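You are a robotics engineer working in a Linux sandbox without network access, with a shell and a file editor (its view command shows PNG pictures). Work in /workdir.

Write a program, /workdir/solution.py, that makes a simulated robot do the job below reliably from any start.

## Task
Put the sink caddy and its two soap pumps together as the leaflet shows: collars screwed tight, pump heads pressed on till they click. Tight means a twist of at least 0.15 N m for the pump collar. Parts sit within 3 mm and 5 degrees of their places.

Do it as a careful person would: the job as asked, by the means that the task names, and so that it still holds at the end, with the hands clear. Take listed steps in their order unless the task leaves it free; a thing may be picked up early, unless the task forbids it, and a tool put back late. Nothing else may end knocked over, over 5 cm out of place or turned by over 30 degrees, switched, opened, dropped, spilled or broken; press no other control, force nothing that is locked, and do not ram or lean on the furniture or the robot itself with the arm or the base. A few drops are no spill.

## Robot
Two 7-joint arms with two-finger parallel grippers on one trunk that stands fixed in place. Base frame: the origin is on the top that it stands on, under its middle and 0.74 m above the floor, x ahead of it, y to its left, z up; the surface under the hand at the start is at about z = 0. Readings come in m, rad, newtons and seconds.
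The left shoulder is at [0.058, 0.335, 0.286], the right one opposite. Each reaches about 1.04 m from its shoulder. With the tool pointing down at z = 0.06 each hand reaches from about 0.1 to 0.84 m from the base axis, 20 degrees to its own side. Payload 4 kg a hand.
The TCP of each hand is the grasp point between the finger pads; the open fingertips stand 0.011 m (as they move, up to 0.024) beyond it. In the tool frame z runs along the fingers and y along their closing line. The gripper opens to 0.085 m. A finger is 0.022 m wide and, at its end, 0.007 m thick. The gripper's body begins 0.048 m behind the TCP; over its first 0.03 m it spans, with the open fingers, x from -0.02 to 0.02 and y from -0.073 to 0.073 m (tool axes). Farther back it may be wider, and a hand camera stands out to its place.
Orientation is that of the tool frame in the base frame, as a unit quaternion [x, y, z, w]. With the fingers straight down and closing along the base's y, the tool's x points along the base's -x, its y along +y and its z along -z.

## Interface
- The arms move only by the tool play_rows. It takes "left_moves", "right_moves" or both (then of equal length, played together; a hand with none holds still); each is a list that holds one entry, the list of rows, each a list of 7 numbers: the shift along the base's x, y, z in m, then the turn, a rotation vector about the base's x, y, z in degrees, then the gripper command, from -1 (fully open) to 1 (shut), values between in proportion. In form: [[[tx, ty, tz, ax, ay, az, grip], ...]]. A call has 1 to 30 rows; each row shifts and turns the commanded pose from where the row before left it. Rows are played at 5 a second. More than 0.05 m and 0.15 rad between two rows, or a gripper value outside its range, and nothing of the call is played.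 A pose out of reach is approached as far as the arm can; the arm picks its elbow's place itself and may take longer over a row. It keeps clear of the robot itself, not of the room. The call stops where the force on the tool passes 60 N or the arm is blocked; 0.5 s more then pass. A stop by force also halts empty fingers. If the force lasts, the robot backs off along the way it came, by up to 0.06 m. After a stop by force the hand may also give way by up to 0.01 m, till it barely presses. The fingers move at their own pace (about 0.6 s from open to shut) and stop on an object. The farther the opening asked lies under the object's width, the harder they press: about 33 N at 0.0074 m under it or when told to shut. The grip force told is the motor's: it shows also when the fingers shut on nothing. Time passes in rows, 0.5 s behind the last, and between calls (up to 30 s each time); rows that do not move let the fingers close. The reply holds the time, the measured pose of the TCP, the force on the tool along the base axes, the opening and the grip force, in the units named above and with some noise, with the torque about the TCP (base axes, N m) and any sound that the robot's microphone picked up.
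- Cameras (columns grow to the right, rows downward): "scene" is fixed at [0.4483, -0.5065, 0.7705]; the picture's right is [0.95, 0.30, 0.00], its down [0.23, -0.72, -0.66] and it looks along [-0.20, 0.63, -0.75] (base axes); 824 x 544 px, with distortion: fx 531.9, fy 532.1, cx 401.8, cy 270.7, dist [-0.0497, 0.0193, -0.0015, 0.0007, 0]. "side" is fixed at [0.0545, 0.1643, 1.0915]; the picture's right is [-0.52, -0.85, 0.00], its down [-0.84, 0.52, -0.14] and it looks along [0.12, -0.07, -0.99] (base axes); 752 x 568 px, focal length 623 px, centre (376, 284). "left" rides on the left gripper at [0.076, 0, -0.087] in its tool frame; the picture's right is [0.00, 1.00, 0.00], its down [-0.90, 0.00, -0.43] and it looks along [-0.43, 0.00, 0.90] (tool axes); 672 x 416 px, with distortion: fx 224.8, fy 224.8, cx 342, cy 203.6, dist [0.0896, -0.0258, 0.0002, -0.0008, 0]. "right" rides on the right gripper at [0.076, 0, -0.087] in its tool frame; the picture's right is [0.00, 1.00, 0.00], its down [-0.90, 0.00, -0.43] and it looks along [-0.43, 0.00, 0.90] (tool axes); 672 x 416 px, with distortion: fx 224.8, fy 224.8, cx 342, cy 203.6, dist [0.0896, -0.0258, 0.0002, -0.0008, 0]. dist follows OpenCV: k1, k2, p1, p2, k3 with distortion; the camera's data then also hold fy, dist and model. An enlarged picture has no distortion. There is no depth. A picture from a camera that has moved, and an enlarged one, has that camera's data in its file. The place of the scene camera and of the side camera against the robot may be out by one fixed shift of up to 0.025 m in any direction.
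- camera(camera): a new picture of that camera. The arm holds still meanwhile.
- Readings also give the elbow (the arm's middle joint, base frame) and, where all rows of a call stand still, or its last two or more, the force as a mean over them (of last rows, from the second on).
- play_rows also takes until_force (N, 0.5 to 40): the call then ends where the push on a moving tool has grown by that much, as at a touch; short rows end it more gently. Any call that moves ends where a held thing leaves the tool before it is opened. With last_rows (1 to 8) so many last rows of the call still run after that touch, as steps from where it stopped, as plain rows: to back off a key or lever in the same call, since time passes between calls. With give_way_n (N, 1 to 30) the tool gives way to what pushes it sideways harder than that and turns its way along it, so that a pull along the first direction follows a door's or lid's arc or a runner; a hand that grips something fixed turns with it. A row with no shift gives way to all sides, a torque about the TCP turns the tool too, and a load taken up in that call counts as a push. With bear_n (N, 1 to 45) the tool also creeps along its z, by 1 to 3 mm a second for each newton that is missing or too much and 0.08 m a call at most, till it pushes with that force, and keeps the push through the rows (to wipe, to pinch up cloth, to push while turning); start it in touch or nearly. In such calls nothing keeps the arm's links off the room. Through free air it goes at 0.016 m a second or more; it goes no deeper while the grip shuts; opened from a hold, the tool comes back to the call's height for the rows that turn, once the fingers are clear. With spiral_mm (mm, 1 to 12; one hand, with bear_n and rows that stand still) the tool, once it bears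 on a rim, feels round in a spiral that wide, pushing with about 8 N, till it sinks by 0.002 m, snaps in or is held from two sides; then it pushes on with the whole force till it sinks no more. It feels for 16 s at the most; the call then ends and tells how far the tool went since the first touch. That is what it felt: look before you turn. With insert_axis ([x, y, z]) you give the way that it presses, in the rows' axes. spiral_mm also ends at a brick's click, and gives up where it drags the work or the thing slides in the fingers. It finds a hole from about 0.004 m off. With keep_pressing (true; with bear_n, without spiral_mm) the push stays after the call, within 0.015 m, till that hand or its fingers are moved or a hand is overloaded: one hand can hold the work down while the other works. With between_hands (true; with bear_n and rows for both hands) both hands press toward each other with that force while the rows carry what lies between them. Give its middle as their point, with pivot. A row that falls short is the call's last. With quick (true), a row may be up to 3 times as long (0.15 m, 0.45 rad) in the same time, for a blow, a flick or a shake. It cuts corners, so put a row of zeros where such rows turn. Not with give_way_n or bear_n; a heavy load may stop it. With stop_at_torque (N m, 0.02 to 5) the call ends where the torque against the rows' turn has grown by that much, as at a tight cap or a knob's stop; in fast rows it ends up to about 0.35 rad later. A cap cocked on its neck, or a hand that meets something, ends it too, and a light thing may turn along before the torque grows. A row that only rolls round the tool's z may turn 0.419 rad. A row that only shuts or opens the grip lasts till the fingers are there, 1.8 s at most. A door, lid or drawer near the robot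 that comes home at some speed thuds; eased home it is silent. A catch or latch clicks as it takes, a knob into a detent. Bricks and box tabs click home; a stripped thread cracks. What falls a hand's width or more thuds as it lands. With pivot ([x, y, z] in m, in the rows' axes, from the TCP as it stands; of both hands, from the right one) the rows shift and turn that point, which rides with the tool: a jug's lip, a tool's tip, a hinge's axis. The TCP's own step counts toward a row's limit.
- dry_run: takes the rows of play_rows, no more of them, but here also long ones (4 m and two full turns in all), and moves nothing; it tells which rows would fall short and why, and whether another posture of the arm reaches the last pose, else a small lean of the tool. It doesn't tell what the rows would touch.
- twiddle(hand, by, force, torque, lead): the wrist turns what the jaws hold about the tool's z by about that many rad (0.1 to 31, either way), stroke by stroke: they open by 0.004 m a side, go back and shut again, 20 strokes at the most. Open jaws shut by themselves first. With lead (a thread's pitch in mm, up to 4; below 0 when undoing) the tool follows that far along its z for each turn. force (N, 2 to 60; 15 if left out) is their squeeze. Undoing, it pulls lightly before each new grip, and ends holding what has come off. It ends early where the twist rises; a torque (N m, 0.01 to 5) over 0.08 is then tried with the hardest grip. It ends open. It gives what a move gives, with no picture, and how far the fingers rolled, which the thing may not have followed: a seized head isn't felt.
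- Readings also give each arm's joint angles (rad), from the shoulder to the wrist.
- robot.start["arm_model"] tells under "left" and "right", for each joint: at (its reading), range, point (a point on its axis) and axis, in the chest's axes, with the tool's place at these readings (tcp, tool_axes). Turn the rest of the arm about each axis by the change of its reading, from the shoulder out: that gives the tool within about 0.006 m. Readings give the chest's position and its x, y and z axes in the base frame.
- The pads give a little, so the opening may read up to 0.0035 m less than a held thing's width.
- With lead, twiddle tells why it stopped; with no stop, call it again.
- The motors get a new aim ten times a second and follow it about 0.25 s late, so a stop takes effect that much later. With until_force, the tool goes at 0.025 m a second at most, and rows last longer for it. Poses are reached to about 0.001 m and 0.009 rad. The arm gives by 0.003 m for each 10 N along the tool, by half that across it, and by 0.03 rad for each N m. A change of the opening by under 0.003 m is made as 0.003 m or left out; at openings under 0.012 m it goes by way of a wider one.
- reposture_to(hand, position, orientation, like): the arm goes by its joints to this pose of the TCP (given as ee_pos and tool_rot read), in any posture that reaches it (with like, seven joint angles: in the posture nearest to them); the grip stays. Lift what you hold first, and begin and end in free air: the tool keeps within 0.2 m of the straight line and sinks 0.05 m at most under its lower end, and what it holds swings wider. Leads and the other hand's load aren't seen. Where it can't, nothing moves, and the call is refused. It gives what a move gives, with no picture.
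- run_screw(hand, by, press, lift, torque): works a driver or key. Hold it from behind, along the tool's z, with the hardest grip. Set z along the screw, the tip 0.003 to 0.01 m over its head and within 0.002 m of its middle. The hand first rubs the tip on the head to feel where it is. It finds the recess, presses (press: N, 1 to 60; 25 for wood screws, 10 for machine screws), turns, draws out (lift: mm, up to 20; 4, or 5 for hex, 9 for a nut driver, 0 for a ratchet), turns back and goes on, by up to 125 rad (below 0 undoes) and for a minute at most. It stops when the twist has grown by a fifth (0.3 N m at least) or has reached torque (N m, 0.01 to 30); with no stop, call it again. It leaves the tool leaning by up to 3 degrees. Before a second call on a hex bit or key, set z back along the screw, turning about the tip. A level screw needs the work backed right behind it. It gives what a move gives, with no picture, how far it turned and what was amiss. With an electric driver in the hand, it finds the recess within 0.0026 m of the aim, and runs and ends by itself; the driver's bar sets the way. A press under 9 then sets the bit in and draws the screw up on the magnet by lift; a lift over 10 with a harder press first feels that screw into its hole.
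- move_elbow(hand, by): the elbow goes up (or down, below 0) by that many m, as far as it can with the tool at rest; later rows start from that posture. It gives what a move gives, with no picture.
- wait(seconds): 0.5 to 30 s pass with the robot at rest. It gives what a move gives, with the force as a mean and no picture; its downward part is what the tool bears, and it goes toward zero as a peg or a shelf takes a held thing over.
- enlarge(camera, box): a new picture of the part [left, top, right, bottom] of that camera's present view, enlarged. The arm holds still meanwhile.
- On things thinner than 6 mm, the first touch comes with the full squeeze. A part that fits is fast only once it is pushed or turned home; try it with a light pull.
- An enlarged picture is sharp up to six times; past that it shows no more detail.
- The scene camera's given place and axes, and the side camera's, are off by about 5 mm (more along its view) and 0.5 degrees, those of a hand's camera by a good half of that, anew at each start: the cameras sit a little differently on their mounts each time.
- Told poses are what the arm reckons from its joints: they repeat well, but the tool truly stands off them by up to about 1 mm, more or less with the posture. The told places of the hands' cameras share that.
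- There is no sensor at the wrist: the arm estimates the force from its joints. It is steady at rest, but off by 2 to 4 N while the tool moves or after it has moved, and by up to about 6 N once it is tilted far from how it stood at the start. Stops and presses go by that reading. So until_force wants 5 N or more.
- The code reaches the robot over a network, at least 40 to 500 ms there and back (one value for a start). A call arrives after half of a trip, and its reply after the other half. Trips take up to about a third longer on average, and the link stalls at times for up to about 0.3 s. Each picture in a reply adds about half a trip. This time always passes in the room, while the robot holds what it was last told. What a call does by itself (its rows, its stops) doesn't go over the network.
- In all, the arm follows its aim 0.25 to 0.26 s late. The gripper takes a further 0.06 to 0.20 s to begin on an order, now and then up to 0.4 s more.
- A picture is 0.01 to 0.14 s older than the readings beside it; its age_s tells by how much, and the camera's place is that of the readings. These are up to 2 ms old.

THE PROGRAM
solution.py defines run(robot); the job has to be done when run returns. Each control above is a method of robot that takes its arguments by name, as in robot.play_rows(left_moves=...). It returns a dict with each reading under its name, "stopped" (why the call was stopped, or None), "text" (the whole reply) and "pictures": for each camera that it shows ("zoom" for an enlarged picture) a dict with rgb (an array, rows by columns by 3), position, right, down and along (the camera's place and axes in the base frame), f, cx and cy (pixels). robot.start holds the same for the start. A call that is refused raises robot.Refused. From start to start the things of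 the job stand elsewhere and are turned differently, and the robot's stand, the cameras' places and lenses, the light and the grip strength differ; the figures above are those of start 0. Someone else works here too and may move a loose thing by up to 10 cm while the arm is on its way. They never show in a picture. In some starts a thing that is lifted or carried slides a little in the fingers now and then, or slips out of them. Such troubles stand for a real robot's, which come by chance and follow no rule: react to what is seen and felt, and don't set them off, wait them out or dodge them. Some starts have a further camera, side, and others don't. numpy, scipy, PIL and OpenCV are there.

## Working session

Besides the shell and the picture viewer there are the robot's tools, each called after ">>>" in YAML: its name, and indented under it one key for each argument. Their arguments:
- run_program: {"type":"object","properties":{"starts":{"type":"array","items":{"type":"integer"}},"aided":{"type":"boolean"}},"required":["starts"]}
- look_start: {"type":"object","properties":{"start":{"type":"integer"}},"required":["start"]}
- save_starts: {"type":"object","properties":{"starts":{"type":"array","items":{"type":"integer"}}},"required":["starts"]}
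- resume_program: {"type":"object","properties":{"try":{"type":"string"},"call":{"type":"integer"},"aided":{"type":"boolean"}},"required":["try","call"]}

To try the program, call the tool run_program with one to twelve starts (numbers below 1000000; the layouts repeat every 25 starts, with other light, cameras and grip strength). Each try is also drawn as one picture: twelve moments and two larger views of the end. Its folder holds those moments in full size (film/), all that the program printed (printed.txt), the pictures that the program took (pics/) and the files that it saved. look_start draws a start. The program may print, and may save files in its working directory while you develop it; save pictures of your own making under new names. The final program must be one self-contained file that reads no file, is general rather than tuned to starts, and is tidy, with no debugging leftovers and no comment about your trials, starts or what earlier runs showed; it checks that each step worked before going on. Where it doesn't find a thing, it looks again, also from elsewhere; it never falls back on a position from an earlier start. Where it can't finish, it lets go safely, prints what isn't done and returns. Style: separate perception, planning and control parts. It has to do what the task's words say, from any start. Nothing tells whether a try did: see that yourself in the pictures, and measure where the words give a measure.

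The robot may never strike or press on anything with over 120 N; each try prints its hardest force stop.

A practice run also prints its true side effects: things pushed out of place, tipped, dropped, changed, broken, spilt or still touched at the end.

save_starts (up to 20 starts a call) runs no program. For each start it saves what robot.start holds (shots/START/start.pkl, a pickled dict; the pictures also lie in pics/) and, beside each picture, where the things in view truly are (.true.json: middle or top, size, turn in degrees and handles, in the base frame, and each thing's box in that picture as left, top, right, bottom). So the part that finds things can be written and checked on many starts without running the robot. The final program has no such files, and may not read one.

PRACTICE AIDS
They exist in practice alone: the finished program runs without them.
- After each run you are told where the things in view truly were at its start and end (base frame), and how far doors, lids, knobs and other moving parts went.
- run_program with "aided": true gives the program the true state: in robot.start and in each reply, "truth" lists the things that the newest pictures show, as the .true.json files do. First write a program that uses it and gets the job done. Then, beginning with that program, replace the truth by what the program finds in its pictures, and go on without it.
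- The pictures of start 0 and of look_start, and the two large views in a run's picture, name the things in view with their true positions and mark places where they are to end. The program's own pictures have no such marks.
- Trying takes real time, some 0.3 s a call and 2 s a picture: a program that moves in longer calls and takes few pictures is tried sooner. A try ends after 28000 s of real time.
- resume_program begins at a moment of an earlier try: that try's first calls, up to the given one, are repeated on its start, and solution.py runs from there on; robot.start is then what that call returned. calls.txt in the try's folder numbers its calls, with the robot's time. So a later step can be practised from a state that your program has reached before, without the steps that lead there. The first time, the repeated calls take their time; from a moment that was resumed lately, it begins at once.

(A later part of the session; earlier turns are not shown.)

```bash
cd /workdir; cat src/60_planning.py src/65_views.py src/70_control.py
```

```text
# ======================================================================================
# Planning
# ======================================================================================

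TRAVEL_HEIGHT = 0.135
TRAVEL_GAP = 0.02
FINGER_PLAY = 0.014
RELEASE_PLAY = 0.008
PITCHES = np.radians([0, -15, 15, -30, 30, -45, 45, -60, 60, -75, 75, -90, 90, -105, 105, -120, 120, -135, 135])


class Trouble(Exception):
    """A step did not go as planned."""


class Grasp:
    """A way to hold a part: the tool's pose in the part's frame."""

    def __init__(self, shape, hold, pitch, side):
        self.shape, self.hold, self.pitch, self.side = shape, hold, pitch, side
        axes = tool_axes(side, pitch)
        height = hold + 0.008 * abs(math.cos(pitch)) + 0.011 * abs(math.sin(pitch))
        self.tool = Pose(UP * height - axes[:, 2] * (fingertip(shape.width) - 0.008), axes)

    @property
    def family(self):
        """Grasps of one family cannot be told apart once the part is in the hand."""
        period = 2 * math.pi / self.shape.repeats if self.shape.repeats else None
        return self.hold, self.pitch, round(wrap(self.side, period), 2) if period else 0


@functools.cache
def grasps_of(shape):
    if shape is HEAD:
        sides = np.radians([0, 30, 150, 180, 210, 330])
    else:
        sides = shape.turns()
    return [Grasp(shape, hold, pitch, side) for hold in shape.holds for pitch in PITCHES for side in sides]


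class Dock:
    """Where one hand takes or leaves a part: the tool's pose there and the way out, ending in free air."""

    def __init__(self, arm, grasp, way, cost):
        self.arm, self.grasp, self.way, self.cost = arm, grasp, way, cost

    @property
    def hover(self):
        return self.way[-1]


class Planner:
    """Finds grasps, places and paths that keep clear of everything known."""

    def __init__(self, world, arms):
        self.world, self.arms = world, arms
        self.random = np.random.default_rng(0)
        self.refused = []
        self.visited = {arm.side: [] for arm in arms}

    # ---- clearance ----

    @staticmethod
    def body(arm, q, opening, load=None):
        """Centres, radii and least gaps of the balls that cover hand, load and links at these joint angles."""
        p, R, joints, _ = arm.kinematics.forward(q)
        balls = hand_balls(opening)
        if load is not None:
            balls = np.r_[balls, np.c_[load, np.zeros(len(load)), np.full(len(load), 0.001)]]
        links = [joints[:, 1] + s * (joints[:, 3] - joints[:, 1]) for s in (0.45, 0.6, 0.75, 0.9)]
        links += [joints[:, 3] + s * (joints[:, 5] - joints[:, 3]) for s in np.linspace(0, 1, 7)]
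        centres = np.concatenate([p[:, None] + balls[:, :3] @ R.transpose(0, 2, 1), np.stack(links, 1)], 1)
        return (centres, np.r_[balls[:, 3], np.full(len(links), LINK_RADIUS + 0.008)],
                np.r_[balls[:, 4], np.full(len(links), 0.012)])

    def other(self, arm):
        return self.arms[1 - self.arms.index(arm)]

    def gaps(self, arm, q, opening, load=None, ignore=(), other_arm=False):
        """Each ball's room to spare toward the obstacles, and its height over the table."""
        centres, radii, least = self.body(arm, q, opening, load)
        distance = self.world.distance(centres, ignore)
        if other_arm:
            other = self.other(arm)
            balls, sizes, _ = self.body(other, other.joints[None], other.opening, other.load)
            big = sizes > 0.01
            apart = spatial.distance.cdist(centres.reshape(-1, 3), balls[0, big]) - sizes[big] - 0.02
            distance = np.minimum(distance, apart.min(1).reshape(distance.shape))
        return distance - radii - least, centres[..., 2] - radii - least

    def strain(self, arm, poses, opening, load=None, ignore=(), other_arm=False):
        """How awkward each pose is for this arm; infinite where it cannot be taken."""
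        p, R = np.array([pose.p for pose in poses]), np.array([pose.R for pose in poses])
        cost = np.full(len(poses), np.inf)
        q, room = arm.kinematics.inverse(p, R)
        for side, pose in self.refused:
            if side == arm.side:
                alike = (np.linalg.norm(p - pose.p, axis=1) < 0.04) & (np.sum(R * pose.R, (1, 2)) > 2.9)
                room[alike] = -1
        reached = np.flatnonzero(room > 0.04)
        for rows in np.array_split(reached, 1 + len(reached) // 400) if len(reached) else ():
            gap, height = self.gaps(arm, q[rows], opening, load, ignore, other_arm)
            near = np.exp(-np.maximum(gap, 0) / 0.006)
            crowding = 0.03 * near.sum(1) + 0.4 * near[:, :FINGERTIP_BALLS].max(1) + 2 * near[:, FINGERTIP_BALLS:].max(1)
            posture = 2 * np.exp(-room[rows] / 0.1) + 0.6 * np.exp(-(q[rows, 1] / 0.15) ** 2)
            cost[rows] = np.where((gap.min(1) > 0) & (height.min(1) > -0.002), crowding + posture, np.inf)
        return cost

    # ---- taking and leaving parts ----

    def docks(self, arm, part, pose, play, grasps=None, ignore=(), depth=0.01, mouth=0.0):
        """The ways in which this arm can reach the part at `pose` and draw it out, cheapest first.

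        The part slides `depth` straight up out of its seat; `mouth` is the height that it must clear.
        """
        shape = part.shape
        found = [(grasp, pose @ grasp.tool) for grasp in grasps or grasps_of(shape)]
        found = [(g, tool) for g, tool in found if abs(tool.R[2, 1]) < 0.2 and tool.R[2, 2] < 0.05]
        if not found:
            return []
        opening = min(shape.width + play, WIDEST_OPENING)
        costs = self.strain(arm, [tool for _, tool in found], opening, ignore=(part, *ignore))
        bottom = pose.apply(shape.corners)[:, 2].min()
        rise = max(TRAVEL_HEIGHT, mouth + 0.03) - bottom
        docks = []
        for slant in (0, 1):
            ways = []
            for (grasp, tool), cost in zip(found, costs):
                if np.isfinite(cost) and (not slant or 0.3 < -tool.R[2, 2] < 0.98):
                    out = tool.R[:, 2] / tool.R[2, 2] if slant else UP
                    free = tool.raised(depth)
                    ways.append(Dock(arm, grasp, [tool, free, free.shifted(out * (rise - depth))], cost + slant))
            for share in (1, 0.6, 0.3, 0.1) if ways else ():
                more = self.strain(arm, [d.way[1].toward(d.way[2], share) for d in ways], opening, ignore=(part,))
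                for dock, cost in zip(ways, more):
                    dock.cost += cost / 4
                ways = [dock for dock in ways if np.isfinite(dock.cost)]
                if not ways:
                    break
            for dock in ways:
                tilt = math.acos(min(1, -dock.way[0].R[2, 2]))
                dock.cost += 1.2 * tilt + 0.3 * shape.holds.index(dock.grasp.hold)
            docks += [dock for dock in ways if not slant or self.carries_clear(dock, part)]
        return sorted(docks, key=lambda dock: dock.cost)

    def carries_clear(self, dock, part):
        corners = dock.grasp.tool.inverse().apply(part.shape.corners)
        swept = np.array([dock.way[1].toward(dock.way[2], s).apply(corners) for s in np.linspace(0, 1, 8)])
        return self.world.distance(swept, (part,)).min() > 0.003

    @staticmethod
    def best_pair(picks, puts):
        """The cheapest pick and put that share the hand and the hold, or None."""
        cheapest = {}
        for put in reversed(puts):
            cheapest[put.arm.side, put.grasp.family] = put
        pairs = [(pick, cheapest[key]) for pick in picks if (key := (pick.arm.side, pick.grasp.family)) in cheapest]
        return min(pairs, key=lambda pair: pair[0].cost + pair[1].cost, default=None)

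    # ---- paths ----

    def glide(self, arm, a, b):
        """Joint angles at short steps from a to b."""
        return np.linspace(a, b, 3 + int(np.abs(b - a) @ [50, 50, 20, 35, 15, 15, 8]))

    def way_points(self, arm, start, goal):
        """Poses worth passing through between two poses."""
        poses = [pose.raised(h) for pose in (start, goal) for h in (0.04, 0.08, 0.14, 0.22)]
        poses += [pose.shifted(-pose.R[:, 2] * back) for pose in (start, goal) for back in (0.05, 0.12)]
        shoulder = arm.kinematics.shoulder
        bearings = [math.atan2(*(pose.p - shoulder)[1::-1]) for pose in (start, goal)]
        for _ in range(120):
            bearing = self.random.uniform(min(bearings) - 0.5, max(bearings) + 0.5)
            p = shoulder * [1, 1, 0] + heading(bearing) * (0.17 + 0.42 * self.random.random() ** 1.5)
            axes = tool_axes(bearing + self.random.uniform(-2.6, 2.6))
            poses.append(Pose(p + UP * self.random.uniform(0.2, 0.48), axes))
        return poses + self.visited[arm.side][-30:]

    def route(self, arm, goal, other_arm=True):
        """Joint angles of the corners of a free path to the goal, or None."""
        ends, room = arm.kinematics.inverse(np.array([arm.aim.p, goal.p]), np.array([arm.aim.R, goal.R]))
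        if room[1] <= 0:
            return None

        def margins(q):
            gap, height = self.gaps(arm, q, arm.opening, arm.load, other_arm=other_arm)
            return gap.min(1), height.min(1)

        at_ends = margins(ends)
        least_gap = min(TRAVEL_GAP, at_ends[0].min() - 0.003)
        least_height = min(TRAVEL_HEIGHT, at_ends[1].min()) - 0.012

        def free(q):
            gap, height = margins(q)
            return (gap > least_gap) & (height > least_height)

        if free(self.glide(arm, *ends)).all():
            self.visited[arm.side].append(arm.aim)
            return list(ends)
        poses = self.way_points(arm, arm.aim, goal)
        q, room = arm.kinematics.inverse(np.array([w.p for w in poses]), np.array([w.R for w in poses]))
        q = q[room > 0.06]
        nodes = np.r_[ends, q[free(q)]]
        lengths = spatial.distance.cdist(*[nodes * [0.4, 0.5, 0, 0.35, 0.2, 0.2, 0.06]] * 2) + 0.02
        lengths[0, 1] = lengths[1, 0] = 0
        checked = set()
        while len(checked) < 400:
            _, before = csgraph.dijkstra(lengths, indices=0, return_predecessors=True)
            path = [1]
            while path[0] > 0:
                path.insert(0, before[path[0]])
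            if path[0] < 0:
                return None
            for i, j in zip(path, path[1:]):
                if (i, j) not in checked:
                    checked.add((i, j))
                    if not free(self.glide(arm, nodes[i], nodes[j])).all():
                        lengths[i, j] = lengths[j, i] = 0
                        break
            else:
                self.visited[arm.side] += [Pose(*pose) for pose in zip(*arm.kinematics.forward(nodes[path[:-1]])[:2])]
                return list(nodes[path])
        return None

    def parking(self, arm):
        """Poses, best first, where an idle arm stands aside on its own side."""
        shoulder = arm.kinematics.shoulder
        outward = math.copysign(math.pi / 2, shoulder[1])
        options = [(bearing, reach, height) for bearing in np.radians([0, -20, 20, -40, 40, -60, 60])
                   for reach in (0.36, 0.26) for height in (0.33, 0.42)]
        poses = [Pose(shoulder * [1, 1, 0] + heading(outward + b) * r + UP * h, tool_axes(outward + b))
                 for b, r, h in options]
        cost = self.strain(arm, poses, WIDEST_OPENING) * 3 + [abs(b) + h - r for b, r, h in options]
        return [poses[i] for i in np.argsort(cost) if np.isfinite(cost[i])]


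class Survey:
    """Chooses where to look next, until the table within reach has been seen from several sides."""

    HEIGHT = 0.34

    def __init__(self, world, planner, eyes):
        self.world, self.planner = world, planner
        ground = world.room.ground[::3, ::3].reshape(-1, 3)
        reach = np.min([np.linalg.norm((ground - s)[:, :2], axis=1) for s in world.shoulders], 0)
        self.spots = ground[(reach < 0.78) & (world.robot_distance(ground + UP * 0.02) > 0.01)]
        self.looks = np.zeros(len(self.spots))
        self.options = []
        for arm in planner.arms:
            lens, camera = eyes.lenses[arm.side]
            for bearing in np.radians(np.arange(-140, 141, 20)):
                for reach, side in [(r, s) for r in (0.3, 0.42, 0.54) for s in (-1.8, -0.9, 0, 0.9, 1.8)]:
                    p = arm.kinematics.shoulder * [1, 1, 0] + heading(bearing) * reach + UP * self.HEIGHT
                    pose = Pose(p, tool_axes(bearing + side))
                    pixels = eyes.where(arm, self.spots, pose)
                    self.options.append((arm, pose, self.shown(lens, pixels, pose @ camera)))

    def shown(self, lens, pixels, camera):
        """Which spots a picture shows above the fingers, steeply enough and past the robot's own body."""
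        toward = camera.p - self.spots
        shown = lens.inside(pixels, 12) & (pixels[:, 1] < lens.size[1] * 0.56) & (unit(toward)[:, 2] > 0.66)
        rays = self.spots[shown, None] + toward[shown, None] * np.linspace(0.08, 0.8, 8)[:, None]
        shown[shown] = self.world.robot_distance(rays).min(1) > 0.01
        return shown

    def note(self, picture):
        pixels = picture.project(self.spots)
        self.looks += self.shown(picture, pixels, picture.camera) & ~picture.lookup(picture.hidden, pixels)

    def best_views(self, wanted=2):
        """Views worth taking, best first."""
        room = self.world.room
        near_table = room.at(grown(room.table, 3), self.spots)
        unknown = room.at(room.votes.sum(0) == 0, self.spots) & (self.spots @ room.wall[0] < room.wall[1])
        worth = near_table * (self.looks < wanted) * 0.3 ** self.looks + 0.1 * unknown * ~near_table
        over_table = ndimage.distance_transform_edt(~room.hull, room.CELL)
        rated = []
        for index, (arm, pose, shown) in enumerate(self.options):
            gain = worth[shown].sum()
            if gain > 5 and room.at(over_table, pose.p) < (0.02 if pose.p @ room.wall[0] > 0.1 else 0.15):
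                rated.append((gain * (1 - 0.3 * np.linalg.norm(pose.p - arm.aim.p)), index))
        for _, index in sorted(rated, reverse=True):
            arm, pose, _ = self.options[index]
            if self.planner.strain(arm, [pose], WIDEST_OPENING, other_arm=True)[0] < 1.0:
                self.options[index] = (arm, pose, np.zeros(len(self.spots), bool))
                yield arm, pose


# ======================================================================================
# Control
# ======================================================================================

class OutOfReach(Trouble):
    """The arm did not get to where it was sent."""


class Slipped(Trouble):
    """The held part left the fingers."""


class Arm:
    """Drives one arm and keeps track of its commanded pose and of what it holds."""

    def __init__(self, robot, side):
        self.robot, self.side = robot, side
        self.kinematics = Kinematics(robot.start, side)
        self.held = self.in_hand = None
        self.squeeze = -1.0
        self.read(robot.start)
        self.aim = self.pose

    def read(self, reply):
        reading = {key[len(self.side) + 1:]: value for key, value in reply.items() if key.startswith(self.side)}
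        self.pose = Pose(reading["ee_pos"], Rotation.from_quat(reading["tool_rot"]).as_matrix())
        self.joints = np.array(reading["joint angles"])
        self.opening = reading["gripper_width"]
        self.force, self.torque = np.array(reading["ft_force"]), np.array(reading["ft_torque"])
        return reply

    @property
    def load(self):
        """The corners of the held part in the tool frame."""
        return None if self.held is None else self.in_hand.apply(self.held.shape.corners)

    def rows_through(self, poses, step):
        rows, last = [], self.aim
        for pose in poses:
            shift, spin = last.step_to(pose)
            count = max(1, math.ceil(max(np.linalg.norm(shift) / step, np.linalg.norm(spin) / min(0.14, 8 * step))))
            rows += [[*(shift / count).tolist(), *np.degrees(spin / count).tolist(), self.squeeze]] * count
            last = pose
        return rows

    def play(self, rows, **options):
        """Plays rows and returns why they were stopped, if they were."""
        for first in range(0, len(rows), 30):
            reply = self.read(self.robot.play_rows(**{self.side + "_moves": [rows[first:first + 30]]}, **options))
            played = np.array(rows[first:first + 30])
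            for row in played:
                self.aim = Pose(self.aim.p + row[:3], Rotation.from_rotvec(row[3:6], True).as_matrix() @ self.aim.R)
            shift, spin = self.pose.step_to(self.aim)
            astray = np.linalg.norm(shift) > 0.005 or np.linalg.norm(spin) > 0.04
            if reply["stopped"] or astray or "bear_n" in options:
                self.aim = self.pose
            if self.held and self.opening < self.held.shape.width - 0.005:
                raise Slipped(f"the {self.held.shape.name} slipped out of the {self.side} hand")
            if reply["stopped"]:
                return reply["stopped"]
            if astray and "bear_n" not in options:
                raise OutOfReach(f"the {self.side} arm fell short of its aim")
        return None

    def move(self, *poses, step=0.03):
        """Straight moves through free air."""
        stopped = self.play(self.rows_through(poses, step))
        if stopped:
            raise OutOfReach(f"the {self.side} arm was stopped: {stopped}")

    def follow(self, corners, goal):
        """Follows a path that is straight in the joints between its corners."""
        poses = []
        for a, b in zip(corners, corners[1:]):
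            q = np.linspace(a, b, 60)
            p, R, _, _ = self.kinematics.forward(q)
            spin = Rotation.from_matrix(R[1:] @ R[:-1].transpose(0, 2, 1)).magnitude()
            effort = np.r_[0, np.cumsum(np.maximum(np.linalg.norm(np.diff(p, axis=0), axis=1) / 0.04, spin / 0.13))]
            shares = np.interp(np.linspace(0, effort[-1], math.ceil(effort[-1]) + 2)[1:], effort, np.linspace(0, 1, 60))
            p, R, _, _ = self.kinematics.forward(a + shares[:, None] * (b - a))
            poses += [Pose(*pose) for pose in zip(p, R)]
        self.move(*poses[:-1], goal, step=0.048)

    def feel(self, goal, force=6.0, step=0.005):
        """Moves until the tool touches something; tells whether it did."""
        return self.play(self.rows_through([goal], step), until_force=force) is not None

    def press(self, force, rows=4, **options):
        """Bears straight down with this force."""
        return self.play([[0, 0, 0, 0, 0, 0, self.squeeze]] * rows, bear_n=force, **options)

    def set_opening(self, width):
        self.squeeze = float(np.clip(1 - 2 * width / WIDEST_OPENING, -1, 1))
        self.play([[0, 0, 0, 0, 0, 0, self.squeeze]])

    def straighten_elbow(self):
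        """Brings the elbow back over the arm, as the planner takes it to stand."""
        wanted, room = self.kinematics.solve(self.aim)
        if room > 0 and np.abs(self.joints - wanted).max() > 0.45:
            swing = np.linalg.norm(self.kinematics.forward((self.joints + wanted)[None] / 2)[0][0] - self.pose.p)
            log("elbow", self.side, self.joints, wanted.round(2), "swing", swing)
            if swing > 0.012:
                self.read(self.robot.move_elbow(hand=self.side, by=0.2))
            if np.abs(self.joints - wanted).max() > 0.45:
                self.reposture(self.aim, wanted)
            self.aim = self.pose

    def reposture(self, goal, joints):
        try:
            self.read(self.robot.reposture_to(hand=self.side, position=goal.p.tolist(), like=joints.tolist(),
                                              orientation=Rotation.from_matrix(goal.R).as_quat().tolist()))
            log("reposture", self.side, self.joints, joints.round(2))
        except self.robot.Refused as refusal:
            log("reposture refused", refusal)
        self.aim = self.pose
```

```bash
cd /workdir; cat dev/job1.py dev/m1.py dev/collect.py dev/rec.py dev/vis.py dev/truth.py dev/t_acc.py dev/t_acc2.py dev/t_pads.py
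```

```text
import json, glob, os, pickle, re
class Job:
    def __init__(s, robot):
        s.robot = robot
        k = int(re.search(r"start(\d+)", os.getcwd()).group(1)) % 25
        log(list(robot.start), robot.start["t"])
        if robot.start["t"] > 0:
            st = pickle.load(open(f"/workdir/shots/{k}/start.pkl", "rb")); real = robot.start
            class R: start = st
            s.arms = [Arm(R, side) for side in ("left", "right")]
            for a in s.arms: a.robot = robot; a.read(real); a.aim = a.pose; a.squeeze = 1 - 2 * a.opening / 0.085
        else:
            s.arms = [Arm(robot, side) for side in ("left", "right")]
        th = {}
        for f in glob.glob(f"/workdir/shots/{k}/pics/*.true.json"):
            for t in json.load(open(f))["things"]: th[t["name"], tuple(t["centre"])] = t
        boxes = [(upright([*t["centre"][:2], 0], math.radians(t["yaw"] + 90)), (0.097, 0.21, 0.265)) for t in th.values() if t["name"] == "leaflet"]
        if k == 0: boxes = [(upright([0.58, 0.45, 0], 0), (0.097, 0.43, 0.265))]
        s.world = World([a.kinematics.shoulder for a in s.arms], TruthRoom(boxes, (0 if k not in (3, 5) else -0.9, 0.72)))
        s.world.parts = [Part(NAMES[t["name"]], truth_pose(t)) for _, t in sorted(th.items()) if t["name"] in NAMES]
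        b = np.mean([p.pose.p for p in s.world.of_shape(BARREL)], 0); g = np.mean([p.pose.p for p in s.world.of_shape(PLUNGER)], 0)
        s.world.parts.append(Part(STAND, upright((b + g) / 2 * [1, 1, 0], math.atan2(*(b - g)[1::-1]))))
        s.planner = Planner(s.world, s.arms); s.active = None
        s.caddy = s.world.of_shape(CADDY)[0]
        s.scene = robot.camera(camera="scene")["pictures"]["scene"]
    def spy(s, P, half=0.05):
        c = s.scene; q = np.array([c["right"], c["down"], c["along"]]) @ (np.array(P) - c["position"]); u, v = c["cx"] + c["f"] * q[0] / q[2], c["cy"] + c["f"] * q[1] / q[2]; h = half / q[2] * c["f"]
        try: r = s.robot.enlarge(camera="scene", box=[int(u - h * 1.5), int(v - h), int(u + h * 1.5), int(v + h)])
        except s.robot.Refused: return
        s.tell(r, P)
    def tell(s, r, P):
        log("  truth", [(t["name"][-7:], t["centre"], t["foot_top_z"], t["yaw"], t["tilt"]) for t in r.get("truth", []) if np.hypot(*(t["centre"][:2] - P[:2])) < 0.03])
    def look(s, arm, part):
        r = s.robot.camera(camera=arm.side)
        ts = [t for t in r["truth"] if NAMES.get(t["name"]) is part.shape]
        if not ts: log("not in view", part.shape.name); return
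        t = min(ts, key=lambda t: np.linalg.norm(truth_pose(t).p - part.pose.p)); new = truth_pose(t)
        moved = np.linalg.norm(new.p - part.pose.p)
        if moved > 0.12: log("not in view (far)", part.shape.name); return
        if moved > 0.003: log("MOVED", part.shape.name, part.pose.p, t)
        if not part.shape.repeats: new = upright(new.p, part.pose.yaw)
        part.pose = new
        if moved > 0.01: raise Trouble("moved")
    def use(s, arm):
        other = s.planner.other(arm)
        if s.active is not arm:
            for pose in s.planner.parking(other):
                try: s.travel(other, pose); break
                except OutOfReach as e: log("park", e)
            s.active = arm
    def travel(s, arm, goal):
        arm.straighten_elbow()
        route = s.planner.route(arm, goal)
        if route is None:
            s.planner.refused.append((arm.side, goal)); raise OutOfReach("no route")
        try: arm.follow(route, goal)
        except OutOfReach:
            log("short", arm.pose.p, goal.p, arm.joints); s.planner.refused.append((arm.side, goal)); raise
        log("travel", arm.side, len(route), goal.p, "dq", np.abs(arm.joints - route[-1]).max().round(2))
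    def docks(s, part, pose, play, **k):
        return sorted([d for a in s.arms for d in s.planner.docks(a, part, pose, play, **k)], key=lambda d: d.cost)
    def take(s, part, dock):
        arm = dock.arm; s.use(arm)
        arm.set_opening(part.shape.width + FINGER_PLAY)
        s.travel(arm, dock.hover)
        old = part.pose; s.look(arm, part)
        way = [part.pose @ old.inverse() @ w for w in dock.way]
        arm.move(way[1].raised(0.02) if dock.way[1].p[0] == dock.way[2].p[0] else way[1], step=0.025)
        if arm.feel(way[0], 8, 0.008): log("touched on descent", arm.pose.p, way[0].p, arm.force); arm.move(way[0])
        arm.set_opening(0)
        log("grip", part.shape.name, arm.opening, arm.force)
        if abs(arm.opening - part.shape.width) > 0.004:
            arm.set_opening(part.shape.width + FINGER_PLAY); arm.move(way[1], way[2]); raise Trouble("missed")
        arm.held, arm.in_hand, part.pose = part, dock.grasp.tool.inverse(), None
        arm.move(way[1], step=0.012); arm.move(way[2])
    def put(s, dock, mouth, entry):
        arm = dock.arm; part = arm.held
        arm.in_hand = dock.grasp.tool.inverse()
        s.travel(arm, dock.hover)
        r = s.robot.camera(camera=arm.side); s.tell(r, dock.way[0].p); log("  expected", (arm.pose @ arm.in_hand).p)
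        goal = dock.way[0]
        arm.move(goal.raised(entry + 0.008), step=0.02)
        hit = arm.feel(goal.raised(-0.002))
        log("feel", hit, "short by", (arm.pose.p - goal.p), arm.force)
        return hit
    def release(s, dock):
        arm = dock.arm; part = arm.held
        part.pose, arm.held = arm.pose @ arm.in_hand, None
        arm.set_opening(part.shape.width + RELEASE_PLAY)
        arm.move(arm.aim.raised(0.02), step=0.01); arm.move(dock.hover)
        s.tell(s.robot.camera(camera=arm.side), part.pose.p); s.spy(part.middle)
    def fetch(s, part, seat, mouth, ignore=(), depth=0.01):
        for attempt in range(4):
            picks = s.docks(part, part.pose, FINGER_PLAY, depth={BARREL: 0.065, PLUNGER: 0.02}.get(part.shape, 0.01))
            puts = s.docks(part, seat, RELEASE_PLAY, depth=mouth - seat.p[2] + 0.01, mouth=mouth, ignore=ignore)
            pair = s.planner.best_pair(picks, puts)
            log("plan", part.shape.name, len(picks), len(puts), pair and [(d.arm.side, round(d.grasp.pitch, 2), round(d.grasp.side, 2), round(d.cost, 2)) for d in pair])
            if not pair: raise Trouble("no plan")
            try: s.take(part, pair[0]); return pair[1]
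            except Slipped: raise
            except Trouble as e: log("retry", e)
        raise Trouble("gave up")
    def seat(s, k, z, yaw=0):
        return s.caddy.pose @ upright([k * 0.077, 0, z], yaw)
    def nearest(s, shape):
        return min((p for p in s.world.of_shape(shape) if not p.fitted), key=lambda p: -p.pose.p[0])
    def step(s, shape, k, z, mouth, yaw=0, spiral=True):
        part = s.nearest(shape); seat = s.seat(k, z, yaw)
        dock = s.fetch(part, seat, mouth)
        hit = s.put(dock, mouth, mouth - z)
        arm = dock.arm
        if hit and spiral and arm.pose.p[2] - dock.way[0].p[2] > max(0.004, mouth - z - 0.005):
            s.spy(seat.p + UP * (mouth - z))
            log("spiral", arm.press(8, rows=2, spiral_mm=3), arm.pose.p - dock.way[0].p, arm.force)
        return part, dock
    def resync(s):
        th = {}
        for cam in ("side", "scene"):
            for t in s.robot.camera(camera=cam)["truth"]: th[t["name"], tuple(t["centre"])] = t
        old = [p for p in s.world.parts if p.shape is STAND]
        s.world.parts = [Part(NAMES[t["name"]], truth_pose(t)) for _, t in sorted(th.items()) if t["name"] in NAMES] + old
        s.caddy = s.world.of_shape(CADDY)[0]
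        for p in s.world.parts: p.fitted = CADDY.distance(s.caddy.pose.inverse().apply(p.pose.p) * [1, 1, 0]) <= 0
    def at(s, shape, P):
        return min(s.world.of_shape(shape), key=lambda p: np.linalg.norm((p.pose.p - P)[:2]) if p.pose else 9)
    def raw(s, arm, name, **k):
        r = arm.read(getattr(s.robot, name)(**k)); arm.aim = arm.pose
        log(name, k, "->", r["stopped"], "|", [l for l in r["text"].split("\n") if not l.startswith(("left", "right", "chest", "truth"))][:8], arm.pose.p, round(arm.pose.yaw, 2), arm.joints[6], arm.opening, arm.force, arm.torque)
        return r
def run(robot):
    j = Job(robot)
    for shape, k, z, mouth in [(AMBER_BOTTLE, -1, 0.008, 0.036), (GREEN_BOTTLE, 1, 0.008, 0.036), (BARREL, -1, 0.018, 0.112), (BARREL, 1, 0.018, 0.112),
                               (SPRING, -1, 0.114, 0.125), (SPRING, 1, 0.114, 0.125), (PLUNGER, -1, 0.09, 0.125), (PLUNGER, 1, 0.09, 0.125)]:
        try:
            part, dock = j.step(shape, k, z, mouth)
            j.release(dock); part.fitted = True
            if shape is SPRING: part.pose = j.seat(k, 0.08)
        except Trouble as e:
            log("TROUBLE", repr(e)); j.robot.wait(seconds=2); log([t for t in j.robot.camera(camera="side" if "side" in robot.start["pictures"] else "scene")["truth"] if NAMES.get(t["name"]) is shape]); return

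import json, glob, os, pickle, re
class Recorder:
    """wraps robot: stores every picture with readings and truth"""
    def __init__(s, robot): s._r = robot; s.n = 0; s.tag = "start"; s.truth = []; s.start = robot.start; s.Refused = robot.Refused; s.last = robot.start; os.makedirs("rec", exist_ok=True); s.save(robot.start, "start")
    def save(s, r, cam):
        d = {k: v for k, v in r.items() if k not in ("text",)}; d["tag"] = s.tag; d["cam"] = cam
        d["pictures"] = {c: {**p, "rgb": cv2.imencode(".png", p["rgb"], [cv2.IMWRITE_PNG_COMPRESSION, 1])[1]} for c, p in r["pictures"].items()}
        pickle.dump(d, open("rec/%03d.pkl" % s.n, "wb")); s.n += 1
    def __getattr__(s, name):
        f = getattr(s._r, name)
        def g(**k):
            r = f(**k)
            if r.get("truth"): s.truth = r["truth"]
            if "heard" in r["text"]: log("HEARD", [l for l in r["text"].split("\n") if "heard" in l])
            if r.get("pictures"): s.save({**{a: b for a, b in s.last.items() if a.startswith(("left", "right"))}, **r}, k.get("camera"))
            if "left_ee_pos" in r: s.last = r
            return r
        return g
class Job:
    def __init__(s, robot):
        s.robot = robot = Recorder(robot)
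        s.k = int(re.search(r"start(\d+)", os.getcwd()).group(1)) % 25
        s.arms = [Arm(robot, side) for side in ("left", "right")]
        s.world = World([a.kinematics.shoulder for a in s.arms], Room())
        s.planner = Planner(s.world, s.arms); s.eyes = Eyes(robot, s.arms, s.world); s.active = None
    def survey(s):
        sv = Survey(s.world, s.planner, s.eyes); seen = {}
        for pic, _ in s.world.room.views: sv.note(pic)
        for n in range(12):
            for arm, pose in sv.best_views():
                try: s.travel(arm, pose); break
                except OutOfReach as e: log("view", e)
            else: break
            s.robot.tag = "survey"; pic = s.eyes.wide(arm); s.world.room.add(pic, s.eyes.palettes[arm.side]); sv.note(pic)
            for t in list(s.robot.truth):
                key = (t["name"], round(t["centre"][0] * 30), round(t["centre"][1] * 30)); uv = pic.project(np.array(t["centre"]))
                if t["name"] != "leaflet" and seen.get(key, 0) < 1 and pic.inside(uv, 15) and not pic.lookup(pic.hidden, uv) and np.linalg.norm(t["centre"] - pic.camera.p) < 0.62:
                    seen[key] = seen.get(key, 0) + 1; s.robot.tag = "zoom " + t["name"]
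                    s.eyes.close(arm, np.array(t["centre"]) + np.random.uniform(-0.015, 0.015, 3), max(0.055, max(t["size"]) / 2 + 0.02))
        th = {}
        for f in glob.glob(f"/workdir/shots/{s.k}/pics/*.true.json"):
            for t in json.load(open(f))["things"]: th[t["name"], tuple(t["centre"])] = t
        s.world.parts = [Part(NAMES[t["name"]], truth_pose(t)) for _, t in sorted(th.items()) if t["name"] in NAMES]
        b = np.mean([p.pose.p for p in s.world.of_shape(BARREL)], 0); g = np.mean([p.pose.p for p in s.world.of_shape(PLUNGER)], 0)
        s.world.parts.append(Part(STAND, upright((b + g) / 2 * [1, 1, 0], math.atan2(*(b - g)[1::-1]))))
        s.world.room.carve([(p.pose.apply(sol.corners())[:, None] + 0.004 * BALL).reshape(-1, 3) for p in s.world.parts for sol in p.shape.solids])
        r = s.world.room; im = np.dstack([r.table * 60, r.bare * 90, np.clip(r.heights * 700 + 60 * (r.heights > 0), 0, 255)]).astype(np.uint8)
        cv2.imwrite("room.png", im[::-1, ::-1]); log("surveyed", n, "wall", r.wall)
    def use(s, arm):
        other = s.planner.other(arm)
        if s.active is not arm:
            for pose in s.planner.parking(other):
                try: s.travel(other, pose); break
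                except OutOfReach as e: log("park", e)
            s.active = arm
    def travel(s, arm, goal):
        arm.straighten_elbow()
        route = s.planner.route(arm, goal)
        if route is None:
            s.planner.refused.append((arm.side, goal)); raise OutOfReach("no route")
        try: arm.follow(route, goal)
        except OutOfReach as e:
            log("SHORT", e, arm.pose.p, goal.p, arm.joints, route[-1]); s.planner.refused.append((arm.side, goal)); raise
        log("travel", arm.side, len(route), goal.p, "dq", np.abs(arm.joints - route[-1]).max().round(2))
    def docks(s, part, pose, play, **k):
        return sorted([d for a in s.arms for d in s.planner.docks(a, part, pose, play, **k)], key=lambda d: d.cost)
    def true(s, part, P):
        ts = [t for t in s.robot.truth if NAMES.get(t["name"]) is part.shape]
        return min(ts, key=lambda t: np.linalg.norm(t["centre"] - P)) if ts else None
    def look(s, arm, part, tag):
        s.robot.tag = tag + " " + part.shape.name; s.eyes.close(arm, part.pose.apply(part.shape.corners[::3]), 0.012)
        t = s.true(part, part.middle)
        if t is None or np.linalg.norm(truth_pose(t).p - part.pose.p) > 0.035: s.robot.tag = "wide"; s.eyes.wide(arm); t = s.true(part, part.middle)
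        if t is None: log("not in view", part.shape.name); return
        new = truth_pose(t); moved = np.linalg.norm(new.p - part.pose.p)
        if moved > 0.13: log("not in view (far)", part.shape.name); return
        if moved > 0.003: log("MOVED", tag, part.shape.name, part.pose.p, t)
        part.pose = new if part.shape.repeats else upright(new.p, part.pose.yaw)
        if moved > 0.01: raise Trouble("moved")
    def in_hand(s, arm, tag):
        part = arm.held; pose = arm.pose @ arm.in_hand
        s.robot.tag = tag + " " + part.shape.name; s.eyes.close(arm, pose.apply(part.shape.corners[::3]), 0.012)
        t = s.true(part, pose.apply(part.shape.middle))
        if t is None: s.robot.tag = "wide"; s.eyes.wide(arm); t = s.true(part, pose.apply(part.shape.middle))
        if t: d = (truth_pose(t).p - pose.p) @ arm.pose.R; log("SLID" if np.abs(d).max() > 0.0025 or t["tilt"] > 3 else "held", tag, part.shape.name, d, "tilt", t["tilt"])
    def exercise(s, part):
        dock = (s.docks(part, part.pose, FINGER_PLAY, depth={BARREL: 0.065, PLUNGER: 0.02}.get(part.shape, 0.01)) or [None])[0]
        if not dock: log("NO DOCK", part.shape.name, part.pose.p); return
        log("plan", part.shape.name, part.pose.p, dock.arm.side, round(dock.grasp.pitch, 2), round(dock.cost, 2))
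        arm = dock.arm; s.use(arm); arm.set_opening(part.shape.width + FINGER_PLAY); s.travel(arm, dock.hover)
        old = part.pose; s.look(arm, part, "hover")
        way = [part.pose @ old.inverse() @ w for w in dock.way]
        top = part.pose.p[2] + part.shape.height
        near = way[1].toward(way[2], np.clip((top + 0.045 - way[1].p[2]) / (way[2].p[2] - way[1].p[2]), 0, 1))
        arm.move(near); s.look(arm, part, "near")
        if arm.feel(way[1], 8, 0.008) or arm.feel(way[0], 8, 0.008): log("TOUCH on descent", arm.pose.p, way[0].p, arm.force); arm.move(way[0])
        arm.set_opening(0)
        log("grip", part.shape.name, arm.opening, arm.force)
        if abs(arm.opening - part.shape.width) > 0.004:
            s.robot.tag = "wide"; s.eyes.wide(arm); log("MISSED", s.true(part, part.middle)); arm.set_opening(part.shape.width + FINGER_PLAY); arm.move(way[1], way[2]); return
        home = part.pose
        arm.held, arm.in_hand, part.pose = part, dock.grasp.tool.inverse(), None
        try:
            arm.move(way[1], step=0.012); arm.move(way[2]); s.in_hand(arm, "lifted")
            ds = s.planner.docks(arm, part, s.world.of_shape(CADDY)[0].pose @ upright([0, 0, 0.13]), RELEASE_PLAY, mouth=0.15, grasps=[g for g in grasps_of(part.shape) if g.family == dock.grasp.family])
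            if ds:
                s.travel(arm, ds[0].hover); s.in_hand(arm, "carried"); s.travel(arm, way[2])
            s.in_hand(arm, "back"); arm.move(way[1]); arm.feel(way[0].raised(-0.002), 6)
            if arm.pose.p[2] > way[0].p[2] + 0.004: log("put back short", arm.pose.p - way[0].p); arm.feel(way[0].raised(-0.002), 12)
            part.pose, arm.held = home, None
            arm.set_opening(part.shape.width + RELEASE_PLAY); arm.move(way[1], way[2])
        except Slipped as e:
            log("SLIPPED", e, arm.pose.p); arm.held = None; s.robot.wait(seconds=3); s.robot.tag = "fallen " + part.shape.name
            arm.set_opening(0.085); s.eyes.wide(arm); t = s.true(part, arm.pose.p); log("FELL", t)
            if not t or np.hypot(*(t["centre"] - arm.pose.p)[:2]) > 0.3: s.robot.camera(camera="scene"); t = s.true(part, arm.pose.p); log("FELL scene", t)
            if t:
                part.pose = truth_pose(t); s.eyes.close(arm, np.array(t["centre"]), 0.07)
def run(robot):
    j = Job(robot)
    arm = j.arms[0]
    for arm in j.arms:
        for w in (0.04, 0.0, 0.085):
            arm.set_opening(w); j.robot.tag = "fingers"
            tip = fingertip(arm.opening)
            for y in ((-1, 1) if w > 0.06 else (0,)):
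                j.eyes.close(arm, arm.pose.apply([[0.011, (y or k) * (arm.opening / 2 + 0.004), tip - b] for b in (0, 0.0375) for k in (-1, 1)]), 0.012)
    j.survey()
    for shape in (AMBER_BOTTLE, GREEN_BOTTLE, BARREL, SPRING, PLUNGER, COLLAR, HEAD, CUP, BRUSH):
        for part in j.world.of_shape(shape):
            for attempt in range(3):
                try: j.exercise(part); break
                except Trouble as e:
                    log("TROUBLE", repr(e))
                    if any(a.held for a in j.arms): return
"""offline access to recordings"""
import pickle, glob, sys, os, json
import numpy as np, cv2
sys.path.insert(0, "/workdir")
def source(*extra):
    files = ["src/00_head.py", "dev/log.py"] + sorted(glob.glob("/workdir/src/[1-7]*.py")) + ["dev/truth.py", *extra]
    g = {}
    for f in files:
        f = f if f.startswith("/") else "/workdir/" + f
        exec(compile(open(f).read(), f, "exec"), g)
    g["log"] = print
    return g
def load(f):
    d = pickle.load(open(f, "rb"))
    for p in d["pictures"].values(): p["rgb"] = cv2.imdecode(p["rgb"], 1)
    return d
def records(run): return sorted(glob.glob(f"/workdir/runs/{run}/rec/*.pkl"))
from rec import *
from mont import mont
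G = source(); globals().update({k: v for k, v in G.items() if not k.startswith("__")})
ROWS = pickle.load(open("/workdir/tmp/index.pkl", "rb"))
def tool(r, side=None):
    side = side or r["cam"]; return Pose(r[side + "_ee_pos"], Rotation.from_quat(r[side + "_tool_rot"]).as_matrix())
def run_of(r): return r["file"].split("/")[3]
def picture(r, mount=None):
    data = load(r["file"])["pictures"][r["key"]]
    side = r["cam"] if r["cam"] in ("left", "right") else r["key"]
    if mount is None or side not in ("left", "right"): return Picture(data)
    t = tool(r, side); return Picture(data, t @ mount @ t.inverse())
def draw(pic, lines, pose, im=None, k=1, col=None):
    if im is None: im = cv2.resize((255 * (pic.rgb[..., ::-1] / 255.) ** 0.8).astype(np.uint8), None, fx=k, fy=k, interpolation=cv2.INTER_CUBIC)
    px, n = lines.in_picture(pose, pic)
    for p, c in zip(px, lines.crisp):
        cv2.circle(im, tuple(np.rint(((p + 0.5) * k - 0.5) * 16).astype(int)), 16, col or ((0, 255, 0) if c else (255, 0, 255)), -1, cv2.LINE_AA, 4)
    return im
def crop(pic, lines, pose, size=460, show=True):
    px, n = lines.in_picture(pose, pic); lo, hi = px.min(0), px.max(0); c = (lo + hi) / 2; k = size / ((hi - lo).max() * 1.15)
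    M = np.array([[k, 0, size / 2 - k * c[0]], [0, k, size / 2 - k * c[1]]])
    im = cv2.warpAffine((255 * (pic.rgb[..., ::-1] / 255.) ** 0.7).astype(np.uint8), M, (size, size), flags=cv2.INTER_CUBIC)
    if show:
        for p, cr in zip(px, lines.crisp): cv2.circle(im, tuple(np.rint((M @ [*p, 1]) * 16).astype(int)), 20, (0, 255, 0) if cr else (255, 0, 255), -1, cv2.LINE_AA, 4)
    return im
MOUNTS = {k: Pose(*v) for k, v in pickle.load(open("/workdir/tmp/mounts.pkl", "rb")).items()} if os.path.exists("/workdir/tmp/mounts.pkl") else {}
def calibrated(r):
    side = r["cam"] if r["cam"] in ("left", "right") else r["key"]
    pic = picture(r, MOUNTS[run_of(r), side]); t = tool(r, side); b = hand_balls(r[side + "_gripper_width"])
    b = b[(b[:, 3] < 0.021) & (b[:, 0] < 0.02)]
    pic.hidden = pic.covered_by([t.apply(c[:3] + c[3] * BALL) for c in b])
    return pic
def cases(name, tags=("near", "hover", "zoom"), held=False):
    """(row, truth) pairs in which the named thing is the subject and lies inside the picture"""
    out = []
    for r in ROWS:
        if r["key"] != "zoom" or not r["tag"].startswith(tags) or r["cam"] not in ("left", "right"): continue
        D = r["data"]; R = np.array([D["right"], D["down"], D["along"]])
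        for t in r["truth"]:
            if t["name"] != name: continue
            q = R @ (np.array(t["centre"]) - D["position"]); uv = q[:2] / q[2] * D["f"] + [D["cx"], D["cy"]]; s = D["f"] / q[2]
            inhand = np.linalg.norm(np.array(t["centre"]) - tool(r).p) < 0.06 and t["foot_top_z"][0] > 0.05
            if q[2] > 0 and (uv > 40).all() and (uv < [632, 376]).all() and inhand == held and t["tilt"] < 8: out.append((r, t, s))
    return out
def standing(pose, shape, slack=0.0015, yaw=1.5, tilt=0.3, dz=0.0007):
    return Belief(pose, Pose(pose.p), [slack, slack, dz], [tilt, tilt, yaw if shape.repeats else 1e-3])
def in_hand(pose, t, shape):
    return Belief(pose, Pose(pose.apply(shape.middle), t.R), [0.0012, 0.0006, 0.0012], [0.5, 1.5, 1.0 if shape.repeats else 0.5])

NAMES = {"sink caddy": CADDY, "amber soap bottle": AMBER_BOTTLE, "green soap bottle": GREEN_BOTTLE, "pump barrel": BARREL,
         "pump spring": SPRING, "pump plunger": PLUNGER, "pump collar": COLLAR, "pump head": HEAD, "brush cup": CUP, "pot brush": BRUSH}
def truth_pose(t):
    shape = NAMES[t["name"]]; yaw = math.radians(t["yaw"]); p = np.array([*t["centre"][:2], t["foot_top_z"][0]])
    if shape is HEAD:
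        yaw -= math.pi / 2; p = p - heading(yaw) * 0.0135
    return upright(p, yaw)
class TruthRoom:
    def __init__(s, boxes, wall): s.boxes, s.wall = boxes, wall
    def distance(s, p):
        d = [s.wall[1] - p @ heading(s.wall[0])]
        for pose, half in s.boxes:
            q = (p - pose.p) @ pose.R
            d.append(np.maximum(Block([-half[0], -half[1], 0], [half[0], half[1], half[2]]).distance(q), 0))
        return np.minimum.reduce(d)
"""accuracy of single-picture fits: static vs truth (tool frame), hover vs near consistency, held y-offset"""
from vis import *
out = []
for name in sys.argv[2].split(","):
    shape = NAMES[name]
    for held in (False, True):
        for r, t, s in cases(name, ("lifted", "carried", "back") if held else ("near", "hover", "zoom"), held):
            if not r["tag"].endswith((shape.name, name)): continue
            pic = calibrated(r); pose = truth_pose(t); T = tool(r); others = []
            if held:
                pic.hidden[:] = False; y = T.inverse().apply(pose.apply(shape.middle))[1]; pose = pose.shifted(-y * T.R[:, 1])
                b = Belief(pose, Pose(T.p, T.R), [0.002, 0.0006, 0.003], [0.5, 2.5, 1.5 if shape.repeats else 0.5])
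            else:
                b = standing(pose, shape, 0.002, tilt=1.0 if name in ("pump barrel", "pump plunger") else 0.2, dz=0.0007)
                if name in ("pump barrel", "pump plunger"): others = [Part(Shape("s", {"wood": turned((0, 30), ((58 if name == "pump barrel" else 10), 30))}), Pose(pose.p))]
            m = best_match(shape, b, [pic], others, tolerance=0.001)
            if m.views: out.append(dict(name=name, held=held, run=run_of(r), side=r["cam"], tag=r["tag"].split()[0], file=r["file"], T=(T.p, T.R), truth=truth_pose(t).p, p=m.pose.p, R=m.pose.R, sup=m.support, err=m.error, n=m.views[0][1].crisp.sum(), dist=np.linalg.norm(pic.camera.p - m.pose.p), tilt=t["tilt"]))
pickle.dump(out, open(sys.argv[1], "wb"))
import pickle, numpy as np, collections
np.set_printoptions(precision=2, suppress=True, linewidth=200)
A = pickle.load(open("/workdir/tmp/a1.pkl", "rb")) + pickle.load(open("/workdir/tmp/a2.pkl", "rb"))
mad = lambda D: 1.48 * np.median(np.abs(D - np.median(D, 0)), 0)
for name in sorted({a["name"] for a in A}):
    for tag in ("zoom", "hover", "near", "held"):
        S = [a for a in A if a["name"] == name and (a["held"] if tag == "held" else a["tag"] == tag and not a["held"])]
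        if not S: continue
        D = np.array([a["T"][1].T @ (a["p"] - a["truth"]) for a in S]) * 1000
        print("%-18s %-5s n=%3d sup" % (name, tag, len(S)), np.percentile([a["sup"] for a in S], [0, 10, 50]), "med", np.median(D, 0), "mad", mad(D), "max", np.abs(D).max(0))
    pairs = [(a, b) for a in A for b in A if a["name"] == b["name"] == name and a["tag"] == "hover" and b["tag"] == "near" and a["run"] == b["run"] and int(b["file"][-7:-4]) == int(a["file"][-7:-4]) + 1 and np.linalg.norm(a["truth"] - b["truth"]) < 0.002]
    if pairs:
        D = np.array([a["T"][1].T @ (b["p"] - a["p"]) for a, b in pairs]) * 1000; print("      near-hover", len(D), np.median(D, 0), mad(D), np.abs(D).max(0))
from vis import *
import time
mounts = {}; ims = []; labs = []; res = []
for run in sorted({run_of(r) for r in ROWS}):
    for side in ("left", "right"):
        rs = [r for r in ROWS if run_of(r) == run and r["tag"] == "fingers" and r["cam"] == side and r[side + "_gripper_width"] > 0.08]
        pics = [picture(r) for r in rs]; t = tool(rs[0]); cam = t.inverse() @ pics[0].camera
        t0 = time.time()
        m = best_match(BRUSH, Belief(t, t @ Pose(cam.p), [0.003] * 3, [0.35] * 3), pics, tolerance=0.0007, outline=PadOutline)
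        mount = (t.inverse() @ m.pose).inverse(); mounts[run, side] = (mount.p, mount.R)
        print(run, side, "sup %.2f" % m.support, (m.change[:3] * 1000).round(2), np.degrees(m.change[3:]).round(2), "err", (m.error[:3] * 1000).round(2), np.degrees(m.error[3:]).round(2), "%.1fs" % (time.time() - t0))
        row = []
        for pic, lines in m.views:
            px, n = lines.in_picture(m.pose, pic); miss, cl = nearest_edges(pic, px, n, 4)
            P = lines.points * [1, 1, 1]; sg = np.sign(P[:, 1]); P[:, 1] = abs(P[:, 1])
            seg = np.argmin([rod_distance(P, a, b) for a, b in PAD_EDGES], 0)
            row.append([np.median(miss[seg == k] * sg[seg == k]) if (seg == k).any() else np.nan for k in range(len(PAD_EDGES))])
            if len(ims) < 8: ims.append(crop(pic, lines, m.pose)); labs.append(run + side)
        res.append(row)
res = np.array(res); print(np.nanmedian(res, 0).round(2)); print(np.nanstd(res, 0).round(2))
pickle.dump(mounts, open("/workdir/tmp/mounts.pkl", "wb")); mont(ims, 4, "/workdir/tmp/m.png", 1, labs)
```

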